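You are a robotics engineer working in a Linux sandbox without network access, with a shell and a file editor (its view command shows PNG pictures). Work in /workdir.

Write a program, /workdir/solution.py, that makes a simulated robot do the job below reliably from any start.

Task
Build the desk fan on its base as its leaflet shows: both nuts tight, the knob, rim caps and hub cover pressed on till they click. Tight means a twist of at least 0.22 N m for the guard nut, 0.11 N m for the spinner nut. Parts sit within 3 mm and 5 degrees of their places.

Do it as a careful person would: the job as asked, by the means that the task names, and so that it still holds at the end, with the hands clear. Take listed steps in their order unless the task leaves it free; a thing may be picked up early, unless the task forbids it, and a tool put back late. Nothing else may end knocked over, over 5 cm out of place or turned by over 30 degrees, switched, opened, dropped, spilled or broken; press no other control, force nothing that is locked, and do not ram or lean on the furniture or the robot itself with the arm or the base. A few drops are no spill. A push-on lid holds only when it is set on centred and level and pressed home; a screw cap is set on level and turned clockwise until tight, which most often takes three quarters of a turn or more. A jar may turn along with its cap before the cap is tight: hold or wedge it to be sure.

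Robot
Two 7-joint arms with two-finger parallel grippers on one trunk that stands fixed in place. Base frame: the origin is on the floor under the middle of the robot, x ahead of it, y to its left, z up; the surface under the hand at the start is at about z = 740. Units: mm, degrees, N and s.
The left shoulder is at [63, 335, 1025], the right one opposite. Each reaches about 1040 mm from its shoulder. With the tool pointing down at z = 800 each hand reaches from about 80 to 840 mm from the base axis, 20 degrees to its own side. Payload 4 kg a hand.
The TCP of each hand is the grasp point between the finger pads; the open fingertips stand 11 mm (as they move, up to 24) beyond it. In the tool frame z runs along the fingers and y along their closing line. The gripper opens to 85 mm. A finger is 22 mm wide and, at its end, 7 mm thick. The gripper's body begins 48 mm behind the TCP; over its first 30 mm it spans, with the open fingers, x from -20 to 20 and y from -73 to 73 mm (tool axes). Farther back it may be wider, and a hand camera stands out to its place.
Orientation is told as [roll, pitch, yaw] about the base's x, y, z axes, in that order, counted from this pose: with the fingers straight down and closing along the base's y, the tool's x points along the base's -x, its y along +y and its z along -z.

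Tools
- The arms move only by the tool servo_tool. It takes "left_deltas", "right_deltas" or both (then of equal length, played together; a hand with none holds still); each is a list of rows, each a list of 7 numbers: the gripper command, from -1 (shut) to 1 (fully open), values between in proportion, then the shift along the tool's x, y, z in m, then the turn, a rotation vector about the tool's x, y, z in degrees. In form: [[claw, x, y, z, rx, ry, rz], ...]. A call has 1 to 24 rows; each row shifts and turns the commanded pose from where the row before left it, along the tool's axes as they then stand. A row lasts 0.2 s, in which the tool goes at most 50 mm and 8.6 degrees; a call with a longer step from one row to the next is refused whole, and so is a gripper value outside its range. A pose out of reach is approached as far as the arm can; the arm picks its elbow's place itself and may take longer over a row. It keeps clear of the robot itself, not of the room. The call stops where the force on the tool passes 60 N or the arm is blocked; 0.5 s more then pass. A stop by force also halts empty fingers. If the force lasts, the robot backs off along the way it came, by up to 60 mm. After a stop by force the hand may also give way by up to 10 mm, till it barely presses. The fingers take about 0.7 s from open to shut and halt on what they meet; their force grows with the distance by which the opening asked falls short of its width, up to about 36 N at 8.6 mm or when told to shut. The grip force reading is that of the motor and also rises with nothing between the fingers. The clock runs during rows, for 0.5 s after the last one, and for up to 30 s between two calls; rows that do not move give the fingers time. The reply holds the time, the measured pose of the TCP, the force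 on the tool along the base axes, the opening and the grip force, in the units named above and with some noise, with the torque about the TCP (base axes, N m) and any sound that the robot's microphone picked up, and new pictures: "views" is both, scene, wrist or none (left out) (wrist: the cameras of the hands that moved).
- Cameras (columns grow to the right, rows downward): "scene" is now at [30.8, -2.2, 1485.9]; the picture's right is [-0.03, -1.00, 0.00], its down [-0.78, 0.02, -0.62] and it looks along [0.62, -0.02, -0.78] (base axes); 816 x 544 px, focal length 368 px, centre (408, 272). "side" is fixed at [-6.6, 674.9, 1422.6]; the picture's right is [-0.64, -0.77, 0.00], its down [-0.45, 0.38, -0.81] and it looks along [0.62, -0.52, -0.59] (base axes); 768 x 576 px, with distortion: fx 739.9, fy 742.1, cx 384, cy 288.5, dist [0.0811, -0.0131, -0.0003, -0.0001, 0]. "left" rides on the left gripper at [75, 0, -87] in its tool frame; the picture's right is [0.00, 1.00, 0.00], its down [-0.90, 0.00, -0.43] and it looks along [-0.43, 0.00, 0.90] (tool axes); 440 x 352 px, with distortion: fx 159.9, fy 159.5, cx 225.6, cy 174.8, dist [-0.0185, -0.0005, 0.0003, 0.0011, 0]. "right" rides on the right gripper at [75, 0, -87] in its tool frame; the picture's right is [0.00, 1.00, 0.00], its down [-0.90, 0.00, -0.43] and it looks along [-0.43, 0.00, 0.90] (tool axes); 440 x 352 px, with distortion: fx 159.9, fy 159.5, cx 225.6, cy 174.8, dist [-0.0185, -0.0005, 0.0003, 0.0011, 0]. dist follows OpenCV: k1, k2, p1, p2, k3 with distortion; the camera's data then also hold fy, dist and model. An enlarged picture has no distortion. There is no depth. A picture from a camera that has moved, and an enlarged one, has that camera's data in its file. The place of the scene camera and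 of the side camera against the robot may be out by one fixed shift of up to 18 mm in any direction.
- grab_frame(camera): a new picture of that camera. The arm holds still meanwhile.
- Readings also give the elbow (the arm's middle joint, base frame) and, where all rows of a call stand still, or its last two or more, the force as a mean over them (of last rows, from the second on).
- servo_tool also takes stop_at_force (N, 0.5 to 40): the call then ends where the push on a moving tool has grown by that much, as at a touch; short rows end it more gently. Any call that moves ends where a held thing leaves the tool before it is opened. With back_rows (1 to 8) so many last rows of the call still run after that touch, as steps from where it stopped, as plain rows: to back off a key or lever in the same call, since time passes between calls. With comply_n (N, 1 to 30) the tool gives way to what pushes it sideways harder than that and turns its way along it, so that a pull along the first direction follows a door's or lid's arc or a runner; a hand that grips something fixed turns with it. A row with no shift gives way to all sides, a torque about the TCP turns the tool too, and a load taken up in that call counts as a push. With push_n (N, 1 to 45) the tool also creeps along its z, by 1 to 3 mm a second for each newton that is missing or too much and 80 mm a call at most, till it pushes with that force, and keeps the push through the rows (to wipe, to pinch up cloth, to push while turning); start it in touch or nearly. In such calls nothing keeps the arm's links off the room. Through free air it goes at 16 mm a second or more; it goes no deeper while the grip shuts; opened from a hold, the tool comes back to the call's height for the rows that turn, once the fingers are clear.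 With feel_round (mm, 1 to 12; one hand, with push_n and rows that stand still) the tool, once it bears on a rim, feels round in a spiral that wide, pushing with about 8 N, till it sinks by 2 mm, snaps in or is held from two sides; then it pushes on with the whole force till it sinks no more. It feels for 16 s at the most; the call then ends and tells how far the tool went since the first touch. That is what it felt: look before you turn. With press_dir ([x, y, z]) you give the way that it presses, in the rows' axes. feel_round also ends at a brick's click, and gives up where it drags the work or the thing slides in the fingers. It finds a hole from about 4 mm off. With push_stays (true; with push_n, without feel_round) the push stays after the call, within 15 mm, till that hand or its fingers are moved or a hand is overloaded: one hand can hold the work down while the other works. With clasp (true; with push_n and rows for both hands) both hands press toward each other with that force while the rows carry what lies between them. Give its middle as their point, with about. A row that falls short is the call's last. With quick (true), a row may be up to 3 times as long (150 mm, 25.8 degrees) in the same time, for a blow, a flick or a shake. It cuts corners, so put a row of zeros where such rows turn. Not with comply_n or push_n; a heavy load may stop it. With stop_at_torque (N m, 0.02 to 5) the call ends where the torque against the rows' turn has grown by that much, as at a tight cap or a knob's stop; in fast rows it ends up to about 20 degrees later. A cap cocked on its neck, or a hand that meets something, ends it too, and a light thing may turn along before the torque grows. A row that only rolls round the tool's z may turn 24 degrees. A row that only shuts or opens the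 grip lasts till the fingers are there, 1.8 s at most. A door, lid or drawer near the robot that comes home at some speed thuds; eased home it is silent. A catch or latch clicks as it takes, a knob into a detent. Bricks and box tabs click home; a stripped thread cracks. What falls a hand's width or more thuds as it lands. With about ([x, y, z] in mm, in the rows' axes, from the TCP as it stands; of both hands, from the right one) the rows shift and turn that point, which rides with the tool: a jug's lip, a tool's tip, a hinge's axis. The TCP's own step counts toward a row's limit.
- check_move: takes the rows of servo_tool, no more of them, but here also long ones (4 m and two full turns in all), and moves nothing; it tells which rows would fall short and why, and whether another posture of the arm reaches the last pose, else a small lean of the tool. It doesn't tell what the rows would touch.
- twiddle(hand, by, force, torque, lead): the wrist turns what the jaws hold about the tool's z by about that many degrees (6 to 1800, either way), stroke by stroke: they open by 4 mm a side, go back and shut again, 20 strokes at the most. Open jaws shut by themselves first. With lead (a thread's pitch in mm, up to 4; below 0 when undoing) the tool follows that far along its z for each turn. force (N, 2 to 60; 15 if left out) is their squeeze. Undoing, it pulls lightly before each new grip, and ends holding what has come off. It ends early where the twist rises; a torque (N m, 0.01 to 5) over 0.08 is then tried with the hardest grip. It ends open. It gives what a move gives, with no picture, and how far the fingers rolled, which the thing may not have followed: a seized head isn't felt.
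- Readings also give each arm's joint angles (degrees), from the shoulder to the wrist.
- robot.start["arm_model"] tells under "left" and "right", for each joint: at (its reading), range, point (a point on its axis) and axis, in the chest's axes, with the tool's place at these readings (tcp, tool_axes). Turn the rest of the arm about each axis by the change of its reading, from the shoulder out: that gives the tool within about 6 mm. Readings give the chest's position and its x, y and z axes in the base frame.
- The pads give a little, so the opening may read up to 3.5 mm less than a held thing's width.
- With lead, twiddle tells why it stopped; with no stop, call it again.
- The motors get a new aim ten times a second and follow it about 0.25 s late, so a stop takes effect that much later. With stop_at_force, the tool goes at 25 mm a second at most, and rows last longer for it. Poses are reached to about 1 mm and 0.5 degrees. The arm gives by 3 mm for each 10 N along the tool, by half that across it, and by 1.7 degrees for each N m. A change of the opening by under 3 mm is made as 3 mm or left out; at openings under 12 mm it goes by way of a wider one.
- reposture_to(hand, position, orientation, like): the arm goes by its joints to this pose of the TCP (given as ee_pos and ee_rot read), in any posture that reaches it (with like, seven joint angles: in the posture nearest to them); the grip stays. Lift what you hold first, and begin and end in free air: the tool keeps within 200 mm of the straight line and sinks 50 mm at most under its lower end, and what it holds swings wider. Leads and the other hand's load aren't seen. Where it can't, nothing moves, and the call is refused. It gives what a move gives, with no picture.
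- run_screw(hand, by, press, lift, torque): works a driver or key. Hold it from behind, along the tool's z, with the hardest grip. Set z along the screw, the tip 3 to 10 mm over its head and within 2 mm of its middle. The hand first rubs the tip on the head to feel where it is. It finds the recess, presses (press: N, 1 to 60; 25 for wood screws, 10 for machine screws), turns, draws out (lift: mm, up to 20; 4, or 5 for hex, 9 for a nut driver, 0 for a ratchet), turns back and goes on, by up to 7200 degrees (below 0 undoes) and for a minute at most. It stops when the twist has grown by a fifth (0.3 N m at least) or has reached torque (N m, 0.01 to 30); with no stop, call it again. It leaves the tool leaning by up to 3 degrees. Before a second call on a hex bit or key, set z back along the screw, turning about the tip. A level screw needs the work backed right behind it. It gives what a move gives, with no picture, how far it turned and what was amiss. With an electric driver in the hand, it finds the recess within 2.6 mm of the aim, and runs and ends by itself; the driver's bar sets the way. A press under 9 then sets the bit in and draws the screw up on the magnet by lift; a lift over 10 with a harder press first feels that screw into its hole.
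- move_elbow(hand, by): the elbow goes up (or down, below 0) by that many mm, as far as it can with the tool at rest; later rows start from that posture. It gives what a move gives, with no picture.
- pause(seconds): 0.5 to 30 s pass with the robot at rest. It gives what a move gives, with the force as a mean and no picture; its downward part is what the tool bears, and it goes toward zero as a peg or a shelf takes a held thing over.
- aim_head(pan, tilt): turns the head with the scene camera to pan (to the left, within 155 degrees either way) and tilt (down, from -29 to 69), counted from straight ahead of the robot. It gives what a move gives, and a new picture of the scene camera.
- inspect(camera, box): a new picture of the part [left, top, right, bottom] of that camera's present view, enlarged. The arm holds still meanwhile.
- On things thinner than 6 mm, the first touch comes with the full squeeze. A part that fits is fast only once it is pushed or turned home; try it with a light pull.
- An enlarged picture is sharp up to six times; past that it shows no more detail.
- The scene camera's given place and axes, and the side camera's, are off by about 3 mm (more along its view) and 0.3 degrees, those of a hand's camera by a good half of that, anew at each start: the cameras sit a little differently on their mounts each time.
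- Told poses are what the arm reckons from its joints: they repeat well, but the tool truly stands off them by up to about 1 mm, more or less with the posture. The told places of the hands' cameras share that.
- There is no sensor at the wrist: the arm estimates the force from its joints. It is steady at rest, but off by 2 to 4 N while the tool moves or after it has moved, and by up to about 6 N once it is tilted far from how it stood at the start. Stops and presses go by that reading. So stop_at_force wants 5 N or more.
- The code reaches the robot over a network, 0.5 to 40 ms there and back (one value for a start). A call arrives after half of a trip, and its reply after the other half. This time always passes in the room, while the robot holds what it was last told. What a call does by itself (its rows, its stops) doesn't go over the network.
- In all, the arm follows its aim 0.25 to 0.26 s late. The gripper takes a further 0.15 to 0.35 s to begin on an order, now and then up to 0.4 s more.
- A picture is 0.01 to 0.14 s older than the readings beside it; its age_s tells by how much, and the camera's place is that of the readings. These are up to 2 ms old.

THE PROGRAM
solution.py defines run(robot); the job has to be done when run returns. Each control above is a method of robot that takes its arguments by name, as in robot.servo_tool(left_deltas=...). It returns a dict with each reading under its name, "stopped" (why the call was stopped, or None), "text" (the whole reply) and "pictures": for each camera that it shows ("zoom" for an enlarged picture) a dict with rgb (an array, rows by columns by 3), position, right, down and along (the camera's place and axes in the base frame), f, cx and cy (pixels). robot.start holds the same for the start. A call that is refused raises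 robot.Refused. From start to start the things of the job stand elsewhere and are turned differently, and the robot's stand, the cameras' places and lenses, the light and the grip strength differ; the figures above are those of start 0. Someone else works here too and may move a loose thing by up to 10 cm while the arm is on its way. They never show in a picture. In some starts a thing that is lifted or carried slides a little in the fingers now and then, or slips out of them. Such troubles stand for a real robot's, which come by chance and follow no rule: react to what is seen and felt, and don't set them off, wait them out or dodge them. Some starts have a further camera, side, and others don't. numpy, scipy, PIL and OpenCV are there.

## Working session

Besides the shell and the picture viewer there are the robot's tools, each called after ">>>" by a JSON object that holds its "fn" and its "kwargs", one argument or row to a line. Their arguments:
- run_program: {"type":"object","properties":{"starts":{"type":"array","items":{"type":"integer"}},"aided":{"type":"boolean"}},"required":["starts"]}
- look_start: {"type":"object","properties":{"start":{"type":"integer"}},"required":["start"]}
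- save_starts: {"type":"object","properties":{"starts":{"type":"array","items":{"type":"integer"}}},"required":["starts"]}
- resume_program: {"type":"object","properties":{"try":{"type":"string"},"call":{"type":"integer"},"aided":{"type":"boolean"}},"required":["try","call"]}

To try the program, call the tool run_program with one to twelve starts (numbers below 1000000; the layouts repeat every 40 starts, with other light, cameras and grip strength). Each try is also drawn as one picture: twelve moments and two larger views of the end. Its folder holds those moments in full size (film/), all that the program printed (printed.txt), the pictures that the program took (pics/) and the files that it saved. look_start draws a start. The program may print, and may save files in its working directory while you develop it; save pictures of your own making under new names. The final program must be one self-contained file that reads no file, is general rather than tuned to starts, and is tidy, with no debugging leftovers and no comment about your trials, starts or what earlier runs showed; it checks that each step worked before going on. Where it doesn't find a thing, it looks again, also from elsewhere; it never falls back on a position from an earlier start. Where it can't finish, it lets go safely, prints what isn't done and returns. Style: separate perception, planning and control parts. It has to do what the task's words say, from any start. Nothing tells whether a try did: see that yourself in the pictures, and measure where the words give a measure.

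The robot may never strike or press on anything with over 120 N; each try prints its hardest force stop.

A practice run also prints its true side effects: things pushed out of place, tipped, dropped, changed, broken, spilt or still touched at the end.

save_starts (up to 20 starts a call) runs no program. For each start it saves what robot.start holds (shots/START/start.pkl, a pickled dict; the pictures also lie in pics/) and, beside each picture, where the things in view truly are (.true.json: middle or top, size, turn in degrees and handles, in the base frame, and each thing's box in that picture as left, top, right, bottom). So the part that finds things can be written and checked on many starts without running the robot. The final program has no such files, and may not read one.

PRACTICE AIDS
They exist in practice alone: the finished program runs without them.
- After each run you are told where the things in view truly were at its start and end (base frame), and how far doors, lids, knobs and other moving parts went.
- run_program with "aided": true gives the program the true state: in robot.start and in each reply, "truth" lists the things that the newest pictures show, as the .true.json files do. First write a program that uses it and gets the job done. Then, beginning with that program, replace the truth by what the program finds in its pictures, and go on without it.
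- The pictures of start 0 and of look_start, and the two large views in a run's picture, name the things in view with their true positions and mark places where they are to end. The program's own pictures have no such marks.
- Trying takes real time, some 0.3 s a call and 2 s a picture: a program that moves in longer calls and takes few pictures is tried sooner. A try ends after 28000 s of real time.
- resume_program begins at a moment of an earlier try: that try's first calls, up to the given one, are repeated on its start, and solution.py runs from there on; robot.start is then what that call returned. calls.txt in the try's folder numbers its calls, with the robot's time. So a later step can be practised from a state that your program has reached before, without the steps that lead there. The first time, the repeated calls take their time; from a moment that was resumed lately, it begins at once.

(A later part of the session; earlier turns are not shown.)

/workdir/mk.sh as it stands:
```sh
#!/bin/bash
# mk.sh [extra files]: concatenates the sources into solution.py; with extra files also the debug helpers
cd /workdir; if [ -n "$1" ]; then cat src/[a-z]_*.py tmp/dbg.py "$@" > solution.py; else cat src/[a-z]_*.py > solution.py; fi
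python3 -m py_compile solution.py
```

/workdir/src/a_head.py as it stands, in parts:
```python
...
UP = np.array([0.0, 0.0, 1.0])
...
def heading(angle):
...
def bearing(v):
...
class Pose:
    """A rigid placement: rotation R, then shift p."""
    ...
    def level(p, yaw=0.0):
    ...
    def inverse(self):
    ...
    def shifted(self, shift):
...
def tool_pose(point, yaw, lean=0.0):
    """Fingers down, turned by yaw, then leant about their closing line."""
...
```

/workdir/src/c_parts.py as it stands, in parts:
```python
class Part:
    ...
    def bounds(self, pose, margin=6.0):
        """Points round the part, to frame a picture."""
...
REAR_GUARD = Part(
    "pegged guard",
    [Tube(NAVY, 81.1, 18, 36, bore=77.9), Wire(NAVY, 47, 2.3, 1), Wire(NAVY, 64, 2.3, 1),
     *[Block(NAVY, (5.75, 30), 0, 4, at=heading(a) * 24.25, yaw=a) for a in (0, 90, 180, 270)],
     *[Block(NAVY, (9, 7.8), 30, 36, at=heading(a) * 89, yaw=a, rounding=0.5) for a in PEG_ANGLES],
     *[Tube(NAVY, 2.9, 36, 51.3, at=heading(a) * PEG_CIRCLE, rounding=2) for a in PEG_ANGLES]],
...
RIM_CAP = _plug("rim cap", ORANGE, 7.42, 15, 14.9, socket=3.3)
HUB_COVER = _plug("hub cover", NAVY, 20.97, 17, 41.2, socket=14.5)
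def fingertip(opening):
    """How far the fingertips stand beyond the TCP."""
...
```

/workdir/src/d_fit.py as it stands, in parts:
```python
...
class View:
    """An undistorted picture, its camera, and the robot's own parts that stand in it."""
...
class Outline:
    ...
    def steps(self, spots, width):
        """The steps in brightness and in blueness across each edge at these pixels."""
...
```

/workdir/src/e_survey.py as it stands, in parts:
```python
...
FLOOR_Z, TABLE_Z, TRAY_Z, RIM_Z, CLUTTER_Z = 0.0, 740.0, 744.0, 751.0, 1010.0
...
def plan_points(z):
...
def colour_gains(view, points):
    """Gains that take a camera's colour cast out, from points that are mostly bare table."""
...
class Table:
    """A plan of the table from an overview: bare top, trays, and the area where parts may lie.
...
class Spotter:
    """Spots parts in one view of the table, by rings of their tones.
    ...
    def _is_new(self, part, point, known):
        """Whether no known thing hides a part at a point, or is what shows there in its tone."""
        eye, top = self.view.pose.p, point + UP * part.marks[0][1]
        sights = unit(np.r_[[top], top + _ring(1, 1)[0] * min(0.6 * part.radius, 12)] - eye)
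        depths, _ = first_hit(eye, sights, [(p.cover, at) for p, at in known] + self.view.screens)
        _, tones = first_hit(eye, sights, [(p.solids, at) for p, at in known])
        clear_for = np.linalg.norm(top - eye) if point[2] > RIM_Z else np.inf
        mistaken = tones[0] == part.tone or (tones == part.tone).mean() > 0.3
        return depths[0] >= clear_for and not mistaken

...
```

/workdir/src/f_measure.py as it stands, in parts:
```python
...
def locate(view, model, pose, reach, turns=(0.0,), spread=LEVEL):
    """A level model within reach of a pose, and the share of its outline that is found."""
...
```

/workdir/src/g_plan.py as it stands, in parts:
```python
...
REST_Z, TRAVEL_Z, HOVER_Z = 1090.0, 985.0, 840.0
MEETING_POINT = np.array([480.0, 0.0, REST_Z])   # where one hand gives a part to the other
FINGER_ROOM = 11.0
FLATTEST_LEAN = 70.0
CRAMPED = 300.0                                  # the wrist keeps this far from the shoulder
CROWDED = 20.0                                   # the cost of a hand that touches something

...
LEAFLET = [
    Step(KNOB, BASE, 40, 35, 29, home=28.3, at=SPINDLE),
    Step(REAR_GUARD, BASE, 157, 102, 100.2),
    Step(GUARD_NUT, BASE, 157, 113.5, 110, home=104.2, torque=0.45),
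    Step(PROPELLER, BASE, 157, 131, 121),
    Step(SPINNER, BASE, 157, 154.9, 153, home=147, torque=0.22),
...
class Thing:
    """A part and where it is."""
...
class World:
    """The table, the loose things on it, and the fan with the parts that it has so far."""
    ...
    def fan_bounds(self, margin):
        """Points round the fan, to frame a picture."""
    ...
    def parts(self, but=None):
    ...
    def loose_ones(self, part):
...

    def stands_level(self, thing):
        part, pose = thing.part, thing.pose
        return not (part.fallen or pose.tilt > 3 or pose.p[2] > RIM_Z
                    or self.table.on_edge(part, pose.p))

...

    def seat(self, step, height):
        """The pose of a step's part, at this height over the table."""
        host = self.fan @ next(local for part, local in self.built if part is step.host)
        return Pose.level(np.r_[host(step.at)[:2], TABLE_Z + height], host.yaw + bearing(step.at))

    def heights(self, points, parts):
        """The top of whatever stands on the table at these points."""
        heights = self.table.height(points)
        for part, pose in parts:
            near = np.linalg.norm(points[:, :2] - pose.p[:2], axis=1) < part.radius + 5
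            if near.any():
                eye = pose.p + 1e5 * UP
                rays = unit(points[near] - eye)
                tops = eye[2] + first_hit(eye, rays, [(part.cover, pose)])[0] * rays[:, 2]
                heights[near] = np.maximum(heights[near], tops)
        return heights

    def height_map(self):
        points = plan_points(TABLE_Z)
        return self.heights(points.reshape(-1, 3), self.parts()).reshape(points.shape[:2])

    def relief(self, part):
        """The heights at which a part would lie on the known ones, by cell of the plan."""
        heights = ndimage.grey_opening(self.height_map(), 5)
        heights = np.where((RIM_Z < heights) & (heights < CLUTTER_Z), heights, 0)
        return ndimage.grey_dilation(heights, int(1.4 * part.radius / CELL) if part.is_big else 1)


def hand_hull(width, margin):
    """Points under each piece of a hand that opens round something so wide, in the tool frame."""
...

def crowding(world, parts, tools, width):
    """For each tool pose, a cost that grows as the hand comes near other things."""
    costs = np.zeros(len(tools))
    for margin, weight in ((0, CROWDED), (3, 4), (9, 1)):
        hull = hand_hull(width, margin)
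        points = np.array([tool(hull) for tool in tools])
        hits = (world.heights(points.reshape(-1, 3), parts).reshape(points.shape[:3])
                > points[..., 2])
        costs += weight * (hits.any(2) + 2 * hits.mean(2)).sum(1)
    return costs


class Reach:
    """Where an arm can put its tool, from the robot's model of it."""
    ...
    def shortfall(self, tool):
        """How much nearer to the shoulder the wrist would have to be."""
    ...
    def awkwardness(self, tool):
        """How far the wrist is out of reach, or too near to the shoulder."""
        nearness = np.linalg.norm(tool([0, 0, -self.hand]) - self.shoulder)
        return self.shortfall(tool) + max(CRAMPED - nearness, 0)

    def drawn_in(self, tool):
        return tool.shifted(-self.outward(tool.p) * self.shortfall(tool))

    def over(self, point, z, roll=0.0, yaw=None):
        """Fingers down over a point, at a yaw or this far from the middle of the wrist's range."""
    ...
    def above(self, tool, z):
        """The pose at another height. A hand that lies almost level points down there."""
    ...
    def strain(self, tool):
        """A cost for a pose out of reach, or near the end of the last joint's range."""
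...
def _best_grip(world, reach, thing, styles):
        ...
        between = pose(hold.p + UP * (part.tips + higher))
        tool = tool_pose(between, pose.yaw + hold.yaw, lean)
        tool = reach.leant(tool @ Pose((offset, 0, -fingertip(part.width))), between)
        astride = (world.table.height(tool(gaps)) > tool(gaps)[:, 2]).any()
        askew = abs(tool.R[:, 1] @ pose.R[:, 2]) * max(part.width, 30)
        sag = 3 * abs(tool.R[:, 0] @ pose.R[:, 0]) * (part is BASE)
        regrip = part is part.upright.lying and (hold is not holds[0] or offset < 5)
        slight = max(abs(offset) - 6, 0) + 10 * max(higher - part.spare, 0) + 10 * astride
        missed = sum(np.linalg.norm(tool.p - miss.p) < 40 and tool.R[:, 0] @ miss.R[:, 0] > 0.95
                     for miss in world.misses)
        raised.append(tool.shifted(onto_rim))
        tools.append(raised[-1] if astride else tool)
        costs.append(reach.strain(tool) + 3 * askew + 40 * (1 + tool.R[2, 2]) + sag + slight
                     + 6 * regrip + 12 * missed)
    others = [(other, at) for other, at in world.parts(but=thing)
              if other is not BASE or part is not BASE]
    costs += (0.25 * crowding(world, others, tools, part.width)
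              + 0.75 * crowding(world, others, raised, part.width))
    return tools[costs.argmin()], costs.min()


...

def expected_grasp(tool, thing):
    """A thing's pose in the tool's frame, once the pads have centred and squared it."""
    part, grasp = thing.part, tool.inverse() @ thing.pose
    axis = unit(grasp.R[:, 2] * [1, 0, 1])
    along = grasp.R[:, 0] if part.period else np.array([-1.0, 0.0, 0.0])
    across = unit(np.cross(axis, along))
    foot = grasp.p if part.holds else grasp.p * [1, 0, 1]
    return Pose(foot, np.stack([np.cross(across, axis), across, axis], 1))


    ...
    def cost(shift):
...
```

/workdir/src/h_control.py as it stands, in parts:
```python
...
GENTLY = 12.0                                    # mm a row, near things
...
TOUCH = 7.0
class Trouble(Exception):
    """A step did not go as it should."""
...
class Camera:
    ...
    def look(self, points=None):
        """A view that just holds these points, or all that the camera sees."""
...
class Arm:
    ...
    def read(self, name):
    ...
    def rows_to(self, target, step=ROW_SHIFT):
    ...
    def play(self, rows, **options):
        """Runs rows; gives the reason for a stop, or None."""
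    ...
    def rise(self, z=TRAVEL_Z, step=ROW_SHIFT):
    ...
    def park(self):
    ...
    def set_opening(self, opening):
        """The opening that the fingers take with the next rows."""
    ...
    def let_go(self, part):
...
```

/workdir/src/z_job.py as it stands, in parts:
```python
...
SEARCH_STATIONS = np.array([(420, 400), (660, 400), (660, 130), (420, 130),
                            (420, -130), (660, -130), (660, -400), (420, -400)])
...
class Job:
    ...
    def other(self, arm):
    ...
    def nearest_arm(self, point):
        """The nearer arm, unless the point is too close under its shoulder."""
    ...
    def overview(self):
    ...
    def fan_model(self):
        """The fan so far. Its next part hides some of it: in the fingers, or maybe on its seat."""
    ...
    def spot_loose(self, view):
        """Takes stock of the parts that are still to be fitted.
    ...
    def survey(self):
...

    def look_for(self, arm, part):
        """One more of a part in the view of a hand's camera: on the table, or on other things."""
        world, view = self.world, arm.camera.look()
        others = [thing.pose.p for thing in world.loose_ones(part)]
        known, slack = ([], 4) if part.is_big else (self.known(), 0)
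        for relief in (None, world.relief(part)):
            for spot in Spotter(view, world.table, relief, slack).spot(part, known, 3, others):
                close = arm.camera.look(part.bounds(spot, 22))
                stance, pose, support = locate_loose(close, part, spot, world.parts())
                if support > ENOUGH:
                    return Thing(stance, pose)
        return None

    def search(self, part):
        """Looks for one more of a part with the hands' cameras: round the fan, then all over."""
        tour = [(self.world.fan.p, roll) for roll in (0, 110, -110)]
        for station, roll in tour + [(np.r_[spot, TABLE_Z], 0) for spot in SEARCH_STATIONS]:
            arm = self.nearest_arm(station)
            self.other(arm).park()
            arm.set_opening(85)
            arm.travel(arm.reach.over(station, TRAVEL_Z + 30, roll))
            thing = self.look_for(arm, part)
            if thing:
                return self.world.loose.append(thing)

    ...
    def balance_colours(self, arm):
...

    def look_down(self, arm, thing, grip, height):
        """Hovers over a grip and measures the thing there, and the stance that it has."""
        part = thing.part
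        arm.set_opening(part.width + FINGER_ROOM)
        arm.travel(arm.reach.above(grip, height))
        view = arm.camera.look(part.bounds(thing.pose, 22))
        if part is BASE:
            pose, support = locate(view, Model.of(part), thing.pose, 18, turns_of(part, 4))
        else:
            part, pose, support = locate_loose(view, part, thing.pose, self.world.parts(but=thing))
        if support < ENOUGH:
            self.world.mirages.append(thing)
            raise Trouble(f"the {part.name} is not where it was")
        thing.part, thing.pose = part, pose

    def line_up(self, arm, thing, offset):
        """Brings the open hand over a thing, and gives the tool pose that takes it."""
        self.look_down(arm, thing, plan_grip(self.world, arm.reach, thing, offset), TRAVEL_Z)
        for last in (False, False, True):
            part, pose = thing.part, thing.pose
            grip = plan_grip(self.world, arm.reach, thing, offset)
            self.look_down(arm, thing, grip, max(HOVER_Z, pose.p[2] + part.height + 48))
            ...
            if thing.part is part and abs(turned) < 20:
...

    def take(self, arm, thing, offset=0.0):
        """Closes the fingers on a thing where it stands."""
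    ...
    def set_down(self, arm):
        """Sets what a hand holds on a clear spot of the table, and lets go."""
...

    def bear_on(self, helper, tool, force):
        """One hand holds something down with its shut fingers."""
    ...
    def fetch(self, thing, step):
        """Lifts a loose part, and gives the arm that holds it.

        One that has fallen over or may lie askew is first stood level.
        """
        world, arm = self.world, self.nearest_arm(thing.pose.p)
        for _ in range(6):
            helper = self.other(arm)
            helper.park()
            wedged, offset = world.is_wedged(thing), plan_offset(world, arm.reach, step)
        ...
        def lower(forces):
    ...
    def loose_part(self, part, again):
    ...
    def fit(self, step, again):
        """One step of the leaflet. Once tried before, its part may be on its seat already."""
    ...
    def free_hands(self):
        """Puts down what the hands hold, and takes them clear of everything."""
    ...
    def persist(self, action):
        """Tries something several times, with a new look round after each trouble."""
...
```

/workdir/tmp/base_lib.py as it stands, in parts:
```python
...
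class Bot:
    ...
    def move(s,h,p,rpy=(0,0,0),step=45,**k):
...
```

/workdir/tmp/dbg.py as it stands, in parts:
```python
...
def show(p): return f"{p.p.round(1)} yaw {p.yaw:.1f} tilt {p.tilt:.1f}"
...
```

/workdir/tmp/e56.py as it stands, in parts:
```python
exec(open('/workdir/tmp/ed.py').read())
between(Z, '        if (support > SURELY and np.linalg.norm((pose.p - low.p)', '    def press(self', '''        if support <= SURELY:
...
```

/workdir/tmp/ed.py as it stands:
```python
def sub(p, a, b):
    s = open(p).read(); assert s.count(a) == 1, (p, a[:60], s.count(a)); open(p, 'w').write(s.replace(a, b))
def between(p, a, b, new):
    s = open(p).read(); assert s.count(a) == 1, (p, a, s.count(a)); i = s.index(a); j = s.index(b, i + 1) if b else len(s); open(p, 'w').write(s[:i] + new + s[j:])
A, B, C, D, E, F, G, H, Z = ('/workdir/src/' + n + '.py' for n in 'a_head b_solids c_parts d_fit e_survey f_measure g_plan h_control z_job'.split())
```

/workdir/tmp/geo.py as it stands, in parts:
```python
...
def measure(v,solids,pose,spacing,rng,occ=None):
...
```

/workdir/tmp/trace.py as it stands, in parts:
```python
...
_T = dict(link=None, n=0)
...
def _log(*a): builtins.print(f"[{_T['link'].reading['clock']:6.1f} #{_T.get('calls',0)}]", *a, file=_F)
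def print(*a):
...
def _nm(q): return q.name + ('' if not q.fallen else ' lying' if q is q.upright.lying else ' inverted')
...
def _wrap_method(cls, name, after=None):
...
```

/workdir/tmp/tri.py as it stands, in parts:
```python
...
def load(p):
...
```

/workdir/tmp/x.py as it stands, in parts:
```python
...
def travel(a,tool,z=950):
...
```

```bash
cd /workdir && cat > tmp/e57.py <<'E'
exec(open('/workdir/tmp/ed.py').read())
# planning
sub(G,'''FINGER_ROOM = 11.0
''','''STAND_OFF = Pose(-UP * 110)                      # in the tool frame, from a grip under the guard
HEADROOM = 60.0                                  # the guard hangs higher than this over the table
FINGER_ROOM = 11.0
''')
sub(G,'''    def seat(self, step, height):''','''    def is_sheltered(self, thing):
        """Whether a small part lies under the guard, where no hand gets at it from above."""
        off = thing.pose.p - self.fan.p
        return (any(part is REAR_GUARD for part, _ in self.built) and not thing.part.is_big
                and off[2] < HEADROOM and np.linalg.norm(off[:2]) < 85 + thing.part.radius)

    def seat(self, step, height):''')
sub(G,'''    def heights(self, points, parts):
        """The top of whatever stands on the table at these points."""
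''','''    def heights(self, points, parts, headroom=np.inf):
        """The top of whatever stands at these points, unless it hangs that far over them."""
''')
sub(G,'''< part.radius + 5
''','''< part.radius + 5
            near &= pose.p[2] - points[:, 2] < headroom
''')
between(G,'    def height_map(self):','        heights = np.where((RIM_Z','''    def height_map(self, headroom=np.inf):
        points = plan_points(TABLE_Z)
        return self.heights(points.reshape(-1, 3), self.parts(), headroom).reshape(points.shape[:2])

    def relief(self, part, headroom=np.inf):
        """The heights at which a part would lie on the known ones, by cell of the plan."""
        heights = ndimage.grey_opening(self.height_map(headroom), 5)
''')
sub(G,'def crowding(world, parts, tools, width):','def crowding(world, parts, tools, width, headroom=np.inf):')
sub(G,'''        hits = (world.heights(points.reshape(-1, 3), parts).reshape(points.shape[:3])
''','''        hits = (world.heights(points.reshape(-1, 3), parts, headroom).reshape(points.shape[:3])
''')
sub(G,'''def expected_grasp(tool, thing):''','''def plan_drawing_out(world, reach, thing):
    """A far-leant tool pose that reaches in under the guard for a thing, and its cost."""
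    part, pose = thing.part, thing.pose
    span, tools, costs = 2 * part.radius, [], []
    for yaw, lean in itertools.product(range(0, 360, 10), (-45, 45, 58, FLATTEST_LEAN)):
        tips = (pose.p - heading(yaw) * 8 * np.sign(lean)
                + UP * (11 * abs(np.sin(np.radians(lean))) + 2))
        tool = tool_pose(tips, yaw, lean) @ Pose(-UP * fingertip(span))
        askew = abs(np.sin(np.radians(2 * (yaw - pose.yaw)))) if part.period else 0.0
        tools.append(tool)
        costs.append(reach.strain(tool) + reach.strain(tool @ STAND_OFF) + 3 * askew
                     + 12 * world.missed(tool))
    others = world.parts(but=thing)
    costs += (crowding(world, others, tools, span, headroom=3)
              + crowding(world, others, [tool @ STAND_OFF for tool in tools], span))
    return tools[costs.argmin()], costs.min()


def expected_grasp(tool, thing):''')
sub(G,'''        missed = sum(np.linalg.norm(tool.p - miss.p) < 40 and tool.R[:, 0] @ miss.R[:, 0] > 0.95
                     for miss in world.misses)
''','')
sub(G,'+ 6 * regrip + 12 * missed)','+ 6 * regrip + 12 * world.missed(tool))')
sub(G,'''    def stands_level(self, thing):''','''    def missed(self, tool):
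        """How often a grip like this one did not get its part."""
        return sum(np.linalg.norm(tool.p - miss.p) < 40 and tool.R[:, 0] @ miss.R[:, 0] > 0.95
                   for miss in self.misses)

    def stands_level(self, thing):''')
# perception
sub(E,'''        clear_for = np.linalg.norm(top - eye) if point[2] > RIM_Z else np.inf
''','''        clear_for = np.linalg.norm(top - eye) if self.relief.any() else np.inf
''')
# job
between(Z,'    def look_for(self, arm, part):','            for spot in Spotter(view, world.table, relief','''    def look_for(self, arm, part):
        """One more of a part in a hand's view: on the table, on things, or under the guard."""
        world, view = self.world, arm.camera.look()
        others = [thing.pose.p for thing in world.loose_ones(part)]
        known, slack = ([], 4) if part.is_big else (self.known(), 0)
        for relief in (None, world.relief(part), world.relief(part, HEADROOM)):
''')
between(Z,'''        tour = [(self.world.fan.p, roll)''','            thing = self.look_for(arm, part)','''        fan = self.world.fan
        tour = [*((fan.p, roll, None) for roll in (0, 110, -110)),
                *((fan(heading(a) * 140), 0, fan.yaw + a + 180) for a in range(0, 360, 90)),
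                *((np.r_[spot, TABLE_Z], 0, None) for spot in SEARCH_STATIONS)]
        for station, roll, yaw in tour:
            arm = self.nearest_arm(station)
            self.other(arm).park()
            arm.set_opening(85)
            arm.travel(arm.reach.over(station, TRAVEL_Z + 30, roll, yaw))
''')
between(Z,'    def look_down(self, arm, thing, grip, height):','        view = arm.camera.look(part.bounds(thing.pose, 22))','''    def measure(self, arm, thing):
        """Measures a thing from where the hand is, and the stance that it has."""
        part = thing.part
''')
sub(Z,'''    def line_up(self, arm, thing, offset):''','''    def look_down(self, arm, thing, grip, height):
        arm.set_opening(thing.part.width + FINGER_ROOM)
        arm.travel(arm.reach.above(grip, height))
        self.measure(arm, thing)

    def line_up(self, arm, thing, offset):''')
sub(Z,'''    def bear_on(self, helper, tool, force):''','''    def draw_out(self, thing):
        """Takes a part from under the guard with a leant hand, and sets it down in the clear."""
        world = self.world
        arm = min(self.arms, key=lambda arm: plan_drawing_out(world, arm.reach, thing)[1])
        self.other(arm).park()
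        for _ in range(2):
            grip = plan_drawing_out(world, arm.reach, thing)[0]
            planned_for = thing.pose.p
            arm.set_opening(2 * thing.part.radius + FINGER_ROOM)
            arm.travel(grip @ STAND_OFF)
            self.measure(arm, thing)
        grip = grip.shifted(thing.pose.p - planned_for)
        arm.move(grip @ STAND_OFF)
        arm.lower(grip, (TOUCH, TOUCH + 3), grip.p[2] + 1.5)
        arm.grip(0)
        grasp = expected_grasp(arm.pose, thing)
        arm.play(arm.rows_to(grip @ STAND_OFF, GENTLY))    # a lost part stops this half way out
        arm.move(grip @ STAND_OFF, GENTLY)
        if not arm.is_gripping:
            world.misses.append(grip)
            raise Trouble(f"the fingers did not get the {thing.part.name} from under the guard")
        arm.held, arm.grasp = thing.part, grasp
        world.loose.remove(thing)
        return self.set_down(arm)

    def bear_on(self, helper, tool, force):''')
sub(Z,'''        One that has fallen over or may lie askew is first stood level.
        """
        world, arm = self.world, self.nearest_arm(thing.pose.p)
''','''        One that has fallen over or may lie askew is first stood level.
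        """
        if self.world.is_sheltered(thing):
            thing = self.draw_out(thing)
        world, arm = self.world, self.nearest_arm(thing.pose.p)
''')
E
python3 tmp/e57.py && cat src/[a-z]_*.py > tmp/all.py && python3 -m py_compile tmp/all.py && grep -n "^.\{101,\}" tmp/all.py
cat > tmp/u1.py <<'E'
exec(open('/workdir/tmp/ol.py').read())
import json,time
from PIL import Image
def pic(f):
    d=json.load(open(f+'.json')); d['rgb']=np.array(Image.open(f+'.png').convert('RGB')); return d
R='/workdir/runs/065_start353/pics/'
st=pickle.load(open('/workdir/shots/33/start.pkl','rb'))
reaches=[Reach(st['arm_model'][s],np.array(st['chest position'])) for s in('left','right')]
def world_at(p,yaw,n=9):
    w=World(); w.fan=Pose.level((*p,740),yaw); w.table=TABLE
    for step in LEAFLET[:n]: w.built.append((step.part,w.fan.inverse()@w.seat(step,step.home)))
    return w
p=pic(R+'424_zoom'); v=View(p,Pose(),np.ones(3)); g=colour_gains(v,plan_points(TABLE_Z)[70:290:4,70:-70:4].reshape(-1,3)); TABLE=Table(View(p,Pose(),g))
if __name__=='__main__':
    for fan,yaw in (((484,-45),180),((520,10),0),((376,4),180)):
        w=world_at(fan,yaw)
        for local in ((58,-25,28.2),(45,0,28.2),(75,0,28.2),(40,45,28.2),(-48,10,28.2),(-40,-40,28.2),(0,72,0),(30,-75,0),(-78,0,0)):
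            for part in (RIM_CAP.lying,HUB_COVER):
                if part is HUB_COVER and np.hypot(*local[:2])<56: continue
                t=Thing(part,w.fan@Pose.level(local,35)); t0=time.time()
                res=[plan_drawing_out(w,r,t) for r in reaches]; k=int(np.argmin([c for _,c in res])); tool,c=res[k]
                print(fan,yaw,local,part.name[:3],w.is_sheltered(t),'LR'[k],f'cost {c:.0f} wrist at {bearing(-tool.R[:,2]):.0f} lean {180-tool.tilt:.0f} cam {"up" if tool.R[2,0]>0 else "down"} {time.time()-t0:.1f}s')
E
python3 tmp/u1.py | awk '{$1=$1};1' | sed 's/True //'
```

```text
(484, -45) 180 (58, -25, 28.2) rim L cost 20 wrist at -170 lean 58 cam up 1.4s
(484, -45) 180 (58, -25, 28.2) hub R cost 18 wrist at 180 lean 58 cam up 1.3s
(484, -45) 180 (45, 0, 28.2) rim R cost 44 wrist at 180 lean 70 cam up 1.4s
(484, -45) 180 (75, 0, 28.2) rim L cost 20 wrist at -160 lean 45 cam down 1.3s
(484, -45) 180 (75, 0, 28.2) hub L cost 17 wrist at 170 lean 58 cam up 1.3s
(484, -45) 180 (40, 45, 28.2) rim L cost 19 wrist at -170 lean 58 cam up 1.4s
(484, -45) 180 (40, 45, 28.2) hub L cost 12 wrist at -170 lean 58 cam up 1.3s
(484, -45) 180 (-48, 10, 28.2) rim R cost 94 wrist at -40 lean 45 cam down 1.4s
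(484, -45) 180 (-40, -40, 28.2) rim L cost 26 wrist at 70 lean 70 cam up 1.4s
(484, -45) 180 (-40, -40, 28.2) hub L cost 63 wrist at 60 lean 70 cam up 1.3s
(484, -45) 180 (0, 72, 0) rim R cost 74 wrist at -80 lean 70 cam up 1.3s
(484, -45) 180 (0, 72, 0) hub R cost 72 wrist at -100 lean 58 cam up 1.3s
(484, -45) 180 (30, -75, 0) rim L cost 25 wrist at 90 lean 70 cam up 1.3s
(484, -45) 180 (30, -75, 0) hub L cost 22 wrist at 90 lean 70 cam up 1.3s
(484, -45) 180 (-78, 0, 0) rim L cost 151 wrist at 50 lean 45 cam down 1.3s
(484, -45) 180 (-78, 0, 0) hub L cost 171 wrist at 50 lean 45 cam down 1.3s
(520, 10) 0 (58, -25, 28.2) rim R cost 23 wrist at -70 lean 70 cam up 1.4s
(520, 10) 0 (58, -25, 28.2) hub R cost 22 wrist at -70 lean 70 cam up 1.4s
(520, 10) 0 (45, 0, 28.2) rim L cost 196 wrist at 60 lean 70 cam up 1.4s
(520, 10) 0 (75, 0, 28.2) rim R cost 64 wrist at -70 lean 70 cam up 1.3s
(520, 10) 0 (75, 0, 28.2) hub R cost 73 wrist at -70 lean 70 cam up 1.3s
(520, 10) 0 (40, 45, 28.2) rim L cost 27 wrist at 80 lean 70 cam up 1.4s
(520, 10) 0 (40, 45, 28.2) hub L cost 47 wrist at 60 lean 70 cam up 1.3s
(520, 10) 0 (-48, 10, 28.2) rim L cost 20 wrist at 180 lean 70 cam up 1.4s
(520, 10) 0 (-40, -40, 28.2) rim L cost 17 wrist at -150 lean 70 cam up 1.3s
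(520, 10) 0 (-40, -40, 28.2) hub L cost 14 wrist at -170 lean 70 cam up 1.4s
(520, 10) 0 (0, 72, 0) rim L cost 76 wrist at 110 lean 58 cam up 1.3s
(520, 10) 0 (0, 72, 0) hub L cost 93 wrist at 110 lean 58 cam up 1.3s
(520, 10) 0 (30, -75, 0) rim R cost 25 wrist at -90 lean 70 cam up 1.3s
(520, 10) 0 (30, -75, 0) hub R cost 27 wrist at -90 lean 70 cam up 1.2s
(520, 10) 0 (-78, 0, 0) rim L cost 28 wrist at 180 lean 70 cam up 1.2s
(520, 10) 0 (-78, 0, 0) hub L cost 25 wrist at 180 lean 70 cam up 1.2s
(376, 4) 180 (58, -25, 28.2) rim R cost 20 wrist at -170 lean 58 cam up 1.3s
(376, 4) 180 (58, -25, 28.2) hub R cost 18 wrist at 170 lean 45 cam down 1.3s
(376, 4) 180 (45, 0, 28.2) rim L cost 44 wrist at 180 lean 70 cam up 1.4s
(376, 4) 180 (75, 0, 28.2) rim L cost 20 wrist at -160 lean 45 cam down 1.3s
(376, 4) 180 (75, 0, 28.2) hub L cost 17 wrist at -170 lean 58 cam up 1.3s
(376, 4) 180 (40, 45, 28.2) rim L cost 20 wrist at -170 lean 58 cam up 1.4s
(376, 4) 180 (40, 45, 28.2) hub L cost 13 wrist at -170 lean 58 cam up 1.4s
(376, 4) 180 (-48, 10, 28.2) rim R cost 47 wrist at -30 lean 58 cam up 1.4s
(376, 4) 180 (-40, -40, 28.2) rim L cost 18 wrist at 40 lean 70 cam up 1.4s
(376, 4) 180 (-40, -40, 28.2) hub L cost 17 wrist at 40 lean 70 cam up 1.3s
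(376, 4) 180 (0, 72, 0) rim R cost 74 wrist at -80 lean 70 cam up 1.3s
(376, 4) 180 (0, 72, 0) hub R cost 72 wrist at -80 lean 58 cam up 1.3s
(376, 4) 180 (30, -75, 0) rim L cost 55 wrist at 90 lean 70 cam up 1.2s
(376, 4) 180 (30, -75, 0) hub L cost 52 wrist at 90 lean 70 cam up 1.2s
(376, 4) 180 (-78, 0, 0) rim L cost 86 wrist at 20 lean 45 cam down 1.3s
(376, 4) 180 (-78, 0, 0) hub L cost 89 wrist at 20 lean 45 cam down 1.3s
```

```bash
cd /workdir && cat > tmp/e58.py <<'E'
exec(open('/workdir/tmp/ed.py').read())
sub(G,'''        """How far the wrist is out of reach, or too near to the shoulder."""
        nearness = np.linalg.norm(tool([0, 0, -self.hand]) - self.shoulder)
        return self.shortfall(tool) + max(CRAMPED - nearness, 0)
''','''        """How far the wrist is out of reach, or too near to the shoulder."""
        nearness = np.linalg.norm(tool([0, 0, -self.hand]) - self.shoulder)
        return self.shortfall(tool) + max(CRAMPED - nearness, 0)

    def intrusion(self, tool):
        """How far the wrist comes too near to the trunk."""
        return max(TRUNK_X - tool([0, 0, -self.hand])[0], 0)
''')
sub(G,'''CROWDED = 20.0 ''','''TRUNK_X = 180.0                                  # and this far ahead of the robot's middle
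CROWDED = 20.0 ''')
sub(G,'''        costs.append(reach.strain(tool) + reach.strain(tool @ STAND_OFF) + 3 * askew
                     + 12 * world.missed(tool))
''','''        costs.append(reach.strain(tool @ STAND_OFF) + 5 * reach.intrusion(tool @ STAND_OFF)
                     + reach.strain(tool) + 3 * askew + 12 * world.missed(tool))
''')
E
python3 tmp/e58.py; python3 - <<'E'
s=open('/workdir/tmp/u1.py').read()
s=s.replace("                print(fan,yaw,local,part.name[:3],w.is_sheltered(t),","""                pts=tool(hand_hull(2*part.radius,0)); hits=(w.heights(pts.reshape(-1,3),w.parts(),3).reshape(pts.shape[:2])>pts[...,2]).sum(1)
                print(fan[0],local[:2],part.name[:3],{k:int(h) for k,h in enumerate(hits) if h},""").replace(" {time.time()-t0:.1f}s","")
open('/workdir/tmp/u1.py','w').write(s)
E
python3 tmp/u1.py | grep rim
```

```text
484 (58, -25) rim {} R cost 20 wrist at 130 lean 58 cam up
484 (45, 0) rim {0: 5, 8: 27} L cost 133 wrist at -150 lean 45 cam down
484 (75, 0) rim {10: 13} R cost 57 wrist at 130 lean 45 cam down
484 (40, 45) rim {} R cost 27 wrist at -100 lean 58 cam up
484 (-48, 10) rim {0: 7, 7: 17} R cost 94 wrist at -40 lean 45 cam down
484 (-40, -40) rim {} L cost 26 wrist at 70 lean 70 cam up
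484 (0, 72) rim {7: 29} R cost 74 wrist at -80 lean 70 cam up
484 (30, -75) rim {} L cost 25 wrist at 90 lean 70 cam up
484 (-78, 0) rim {8: 43, 10: 14, 12: 1} L cost 151 wrist at 50 lean 45 cam down
520 (58, -25) rim {} R cost 23 wrist at -70 lean 70 cam up
520 (45, 0) rim {1: 8, 7: 47, 9: 10, 12: 2} L cost 196 wrist at 60 lean 70 cam up
520 (75, 0) rim {9: 15} R cost 64 wrist at -70 lean 70 cam up
520 (40, 45) rim {} L cost 27 wrist at 80 lean 70 cam up
520 (-48, 10) rim {8: 12} R cost 63 wrist at 140 lean 58 cam up
520 (-40, -40) rim {} R cost 25 wrist at -110 lean 70 cam up
520 (0, 72) rim {7: 36} L cost 76 wrist at 110 lean 58 cam up
520 (30, -75) rim {} R cost 25 wrist at -90 lean 70 cam up
520 (-78, 0) rim {8: 39, 10: 6} L cost 112 wrist at -140 lean 45 cam down
376 (58, -25) rim {0: 4} R cost 49 wrist at 110 lean 45 cam down
376 (45, 0) rim {0: 5, 1: 20, 6: 3, 8: 46, 10: 26, 12: 9} R cost 283 wrist at 110 lean 58 cam up
376 (75, 0) rim {0: 5, 8: 2, 10: 10} R cost 114 wrist at 110 lean 45 cam down
376 (40, 45) rim {9: 2} R cost 48 wrist at -90 lean 70 cam up
376 (-48, 10) rim {8: 4} R cost 47 wrist at -30 lean 58 cam up
376 (-40, -40) rim {} L cost 18 wrist at 40 lean 70 cam up
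376 (0, 72) rim {7: 29} R cost 74 wrist at -80 lean 70 cam up
376 (30, -75) rim {} L cost 55 wrist at 90 lean 70 cam up
376 (-78, 0) rim {8: 27} L cost 86 wrist at 20 lean 45 cam down
```

```bash
cd /workdir && cat > tmp/e59.py <<'E'
exec(open('/workdir/tmp/ed.py').read())
between(G,'    def intrusion(self, tool):','    def drawn_in(self, tool):','''    def intrusion(self, tool):
        """How far the wrist comes too near to the trunk, or across to the other arm's side."""
        x, y, _ = tool([0, 0, -self.hand])
        return max(180 - x, 0) + max(-y * np.sign(self.shoulder[1]) - 100, 0)

''')
sub(G,'''TRUNK_X = 180.0                                  # and this far ahead of the robot's middle
''','')
between(Z,'''        world = self.world
        arm = min(self.arms, key=lambda arm: plan_drawing_out''','''        arm.move(grip @ STAND_OFF)
''','''        world, planned_for = self.world, thing.pose.p
        arm, grip, _ = min(((arm, *plan_drawing_out(world, arm.reach, thing)) for arm in self.arms),
                           key=lambda plan: plan[2])
        world.misses.append(grip)                # should this fail, another way in is tried next
        self.other(arm).park()
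        arm.set_opening(2 * thing.part.radius + FINGER_ROOM)
        arm.travel(grip @ STAND_OFF)
        self.measure(arm, thing)
        grip = grip.shifted(thing.pose.p - planned_for)
''')
sub(Z,'''            world.misses.append(grip)
            raise Trouble(f"the fingers did not get the {thing.part.name} from''','''            raise Trouble(f"the fingers did not get the {thing.part.name} from''')
E
python3 tmp/e59.py; python3 tmp/u1.py | grep rim | head -9
cat > tmp/under.py <<'E'

# ---- resumed test: parts under the guard (development only)
_wrap_method(Job, 'draw_out'); _wrap_method(Job, 'search')
_wrap_method(Job, 'look_for', lambda s, r, arm, part: _log('   look_for', arm.side, arm.pose.p, r and (_nm(r.part), show(r.pose))))
def resumed_job(robot, fan, done):
    st = pickle.load(open('/workdir/shots/33/start.pkl', 'rb'))
    start = dict(st); start.update({k: v for k, v in robot.start.items() if k != 'pictures'})
    start['pictures'] = {c: robot.grab_frame(camera=c)['pictures'][c] for c in ('left', 'right', 'scene')}
    class R:
        def __getattr__(s, k): return start if k == 'start' else getattr(robot, k)
    job = Job(R()); w = job.world; _T['link'] = job.link
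    for arm in job.arms: arm.set_opening(arm.opening)
    w.fan = fan
    for step in LEAFLET[:done]: w.built.append((step.part, w.fan.inverse() @ w.seat(step, step.home)))
    job.steps = job.steps[done:]
    view = job.overview(); close = job.head.look(w.fan_bounds(25))
    seen, s = locate(close, job.fan_model(), fan, 25); _log('head', show(seen), s)
    job.head.mount = job.head.mount.shifted((fan.p - seen.p) @ close.told.R)
    view = job.head.view(view.picture); w.table = Table(view); job.surveyed = True
    for arm in job.arms: job.balance_colours(arm)
    job.spot_loose(view)
    return job
def place_under(job, thing, local, yaw, lying):
    """carry a cap under the guard with the planned leant pose"""
    w = job.world; goal = Thing(thing.part.upright, w.fan @ Pose.level(local, 0))
    arm, grip, _ = min(((a, *plan_drawing_out(w, a.reach, goal)) for a in job.arms), key=lambda p: p[2])
    job.other(arm).park(); job.take(arm, thing); w.loose.remove(thing); arm.rise(step=GENTLY)
    arm.travel(grip.shifted(UP * 3) @ STAND_OFF); arm.lower(grip.shifted(UP * 1) @ Pose(-UP * 9), (7, 10), grip.p[2] + 8); arm.let_go(thing.part)
    arm.move(grip.shifted(UP * 3) @ STAND_OFF, GENTLY); arm.park()
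def run(robot):
    job = resumed_job(robot, Pose.level((484, -45, 740), 180), 9); w = job.world
    def recover(again):
        thing = job.loose_part(RIM_CAP, True)
        print(f'found {_nm(thing.part)} at {w.fan.inverse()(thing.pose.p).round()} sheltered {w.is_sheltered(thing)}')
        arm = job.fetch(thing, job.steps[0]); return job.set_down(arm)
    try:
        thing = job.persist(recover); print('RECOVERED')
        for local in PLACES:
            place_under(job, thing, local, 0, True); job.survey()
            thing = job.persist(recover); print('RECOVERED')
        while job.steps:
            job.persist(lambda again: job.fit(job.steps[0], again)); job.steps.pop(0)
        job.free_hands()
    except Exception: _log(traceback.format_exc()); print('FAILED')
PLACES = []
E
./mk.sh tmp/trace.py tmp/under.py; grep -n "^.\{101,\}" src/*.py
```

```text
484 (58, -25) rim {} L cost 23 wrist at 100 lean 70 cam up
484 (45, 0) rim {0: 5, 7: 27} R cost 175 wrist at 150 lean 45 cam down
484 (75, 0) rim {1: 6, 8: 3, 10: 13} R cost 117 wrist at -100 lean 70 cam up
484 (40, 45) rim {} R cost 27 wrist at -100 lean 58 cam up
484 (-48, 10) rim {0: 7, 7: 17} R cost 94 wrist at -40 lean 45 cam down
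484 (-40, -40) rim {} L cost 26 wrist at 70 lean 70 cam up
484 (0, 72) rim {7: 29} R cost 74 wrist at -80 lean 70 cam up
484 (30, -75) rim {} L cost 25 wrist at 90 lean 70 cam up
484 (-78, 0) rim {8: 43, 10: 14, 12: 1} L cost 151 wrist at 50 lean 45 cam down
```

>>> {"fn": "resume_program", "kwargs": {
  "try": "065_start353",
  "call": 373,
  "aided": true
}}

```text
start 353: the program ran to its end; ended at 1001 s after 125 calls; force stops 0; side effects: none; picture: runs/066_start353/film.png
truly, at the start (base frame, mm): desk fan base middle [683.0, -25.0, 818.0], turned -90.0 degrees; pegged fan guard middle [729.0, 174.0, 770.0], turned -92.0 degrees; fan propeller middle [642.0, -221.0, 757.0], turned -87.0 degrees; domed fan guard middle [748.0, -365.0, 767.0], turned -87.0 degrees; guard nut middle [789.0, 312.0, 750.0], turned -92.0 degrees; spinner nut middle [719.0, 314.0, 751.0], turned -92.0 degrees; rim cap middle [600.0, 264.0, 751.0], turned -92.0 degrees; rim cap middle [598.0, 214.0, 751.0], turned -92.0 degrees; rim cap middle [596.0, 164.0, 751.0], turned -92.0 degrees; rim cap middle [594.0, 114.0, 751.0], turned -92.0 degrees; hub cover middle [808.0, -240.0, 752.0], turned 171.0 degrees; fan speed knob middle [597.0, 437.0, 748.0], turned -123.0 degrees; fan nuts tray middle [700.0, 215.0, 745.0], turned -92.0 degrees
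truly, at the end (base frame, mm): desk fan base middle [453.0, -45.0, 818.0], turned -90.0 degrees; pegged fan guard middle [484.0, -45.0, 866.0], turned -90.0 degrees; fan propeller middle [486.0, -53.0, 874.0], turned -72.0 degrees; domed fan guard middle [483.0, -46.0, 899.0], turned 0.0 degrees; guard nut middle [484.0, -45.0, 851.0], turned -143.0 degrees; spinner nut middle [484.0, -45.0, 895.0], turned -135.0 degrees; rim cap middle [420.0, 18.0, 890.0], turned 109.0 degrees; rim cap middle [547.0, 19.0, 890.0], turned -37.0 degrees; rim cap middle [548.0, -108.0, 890.0], turned -117.0 degrees; rim cap middle [421.0, -109.0, 890.0], turned 157.0 degrees; hub cover middle [483.0, -46.0, 919.0], turned 35.0 degrees; fan speed knob middle [379.0, -45.0, 776.0], turned 178.0 degrees; stock card middle [190.0, -667.0, 851.0], turned -176.0 degrees
found rim cap lying at [ 58. -25.  28.] sheltered True
RECOVERED
```

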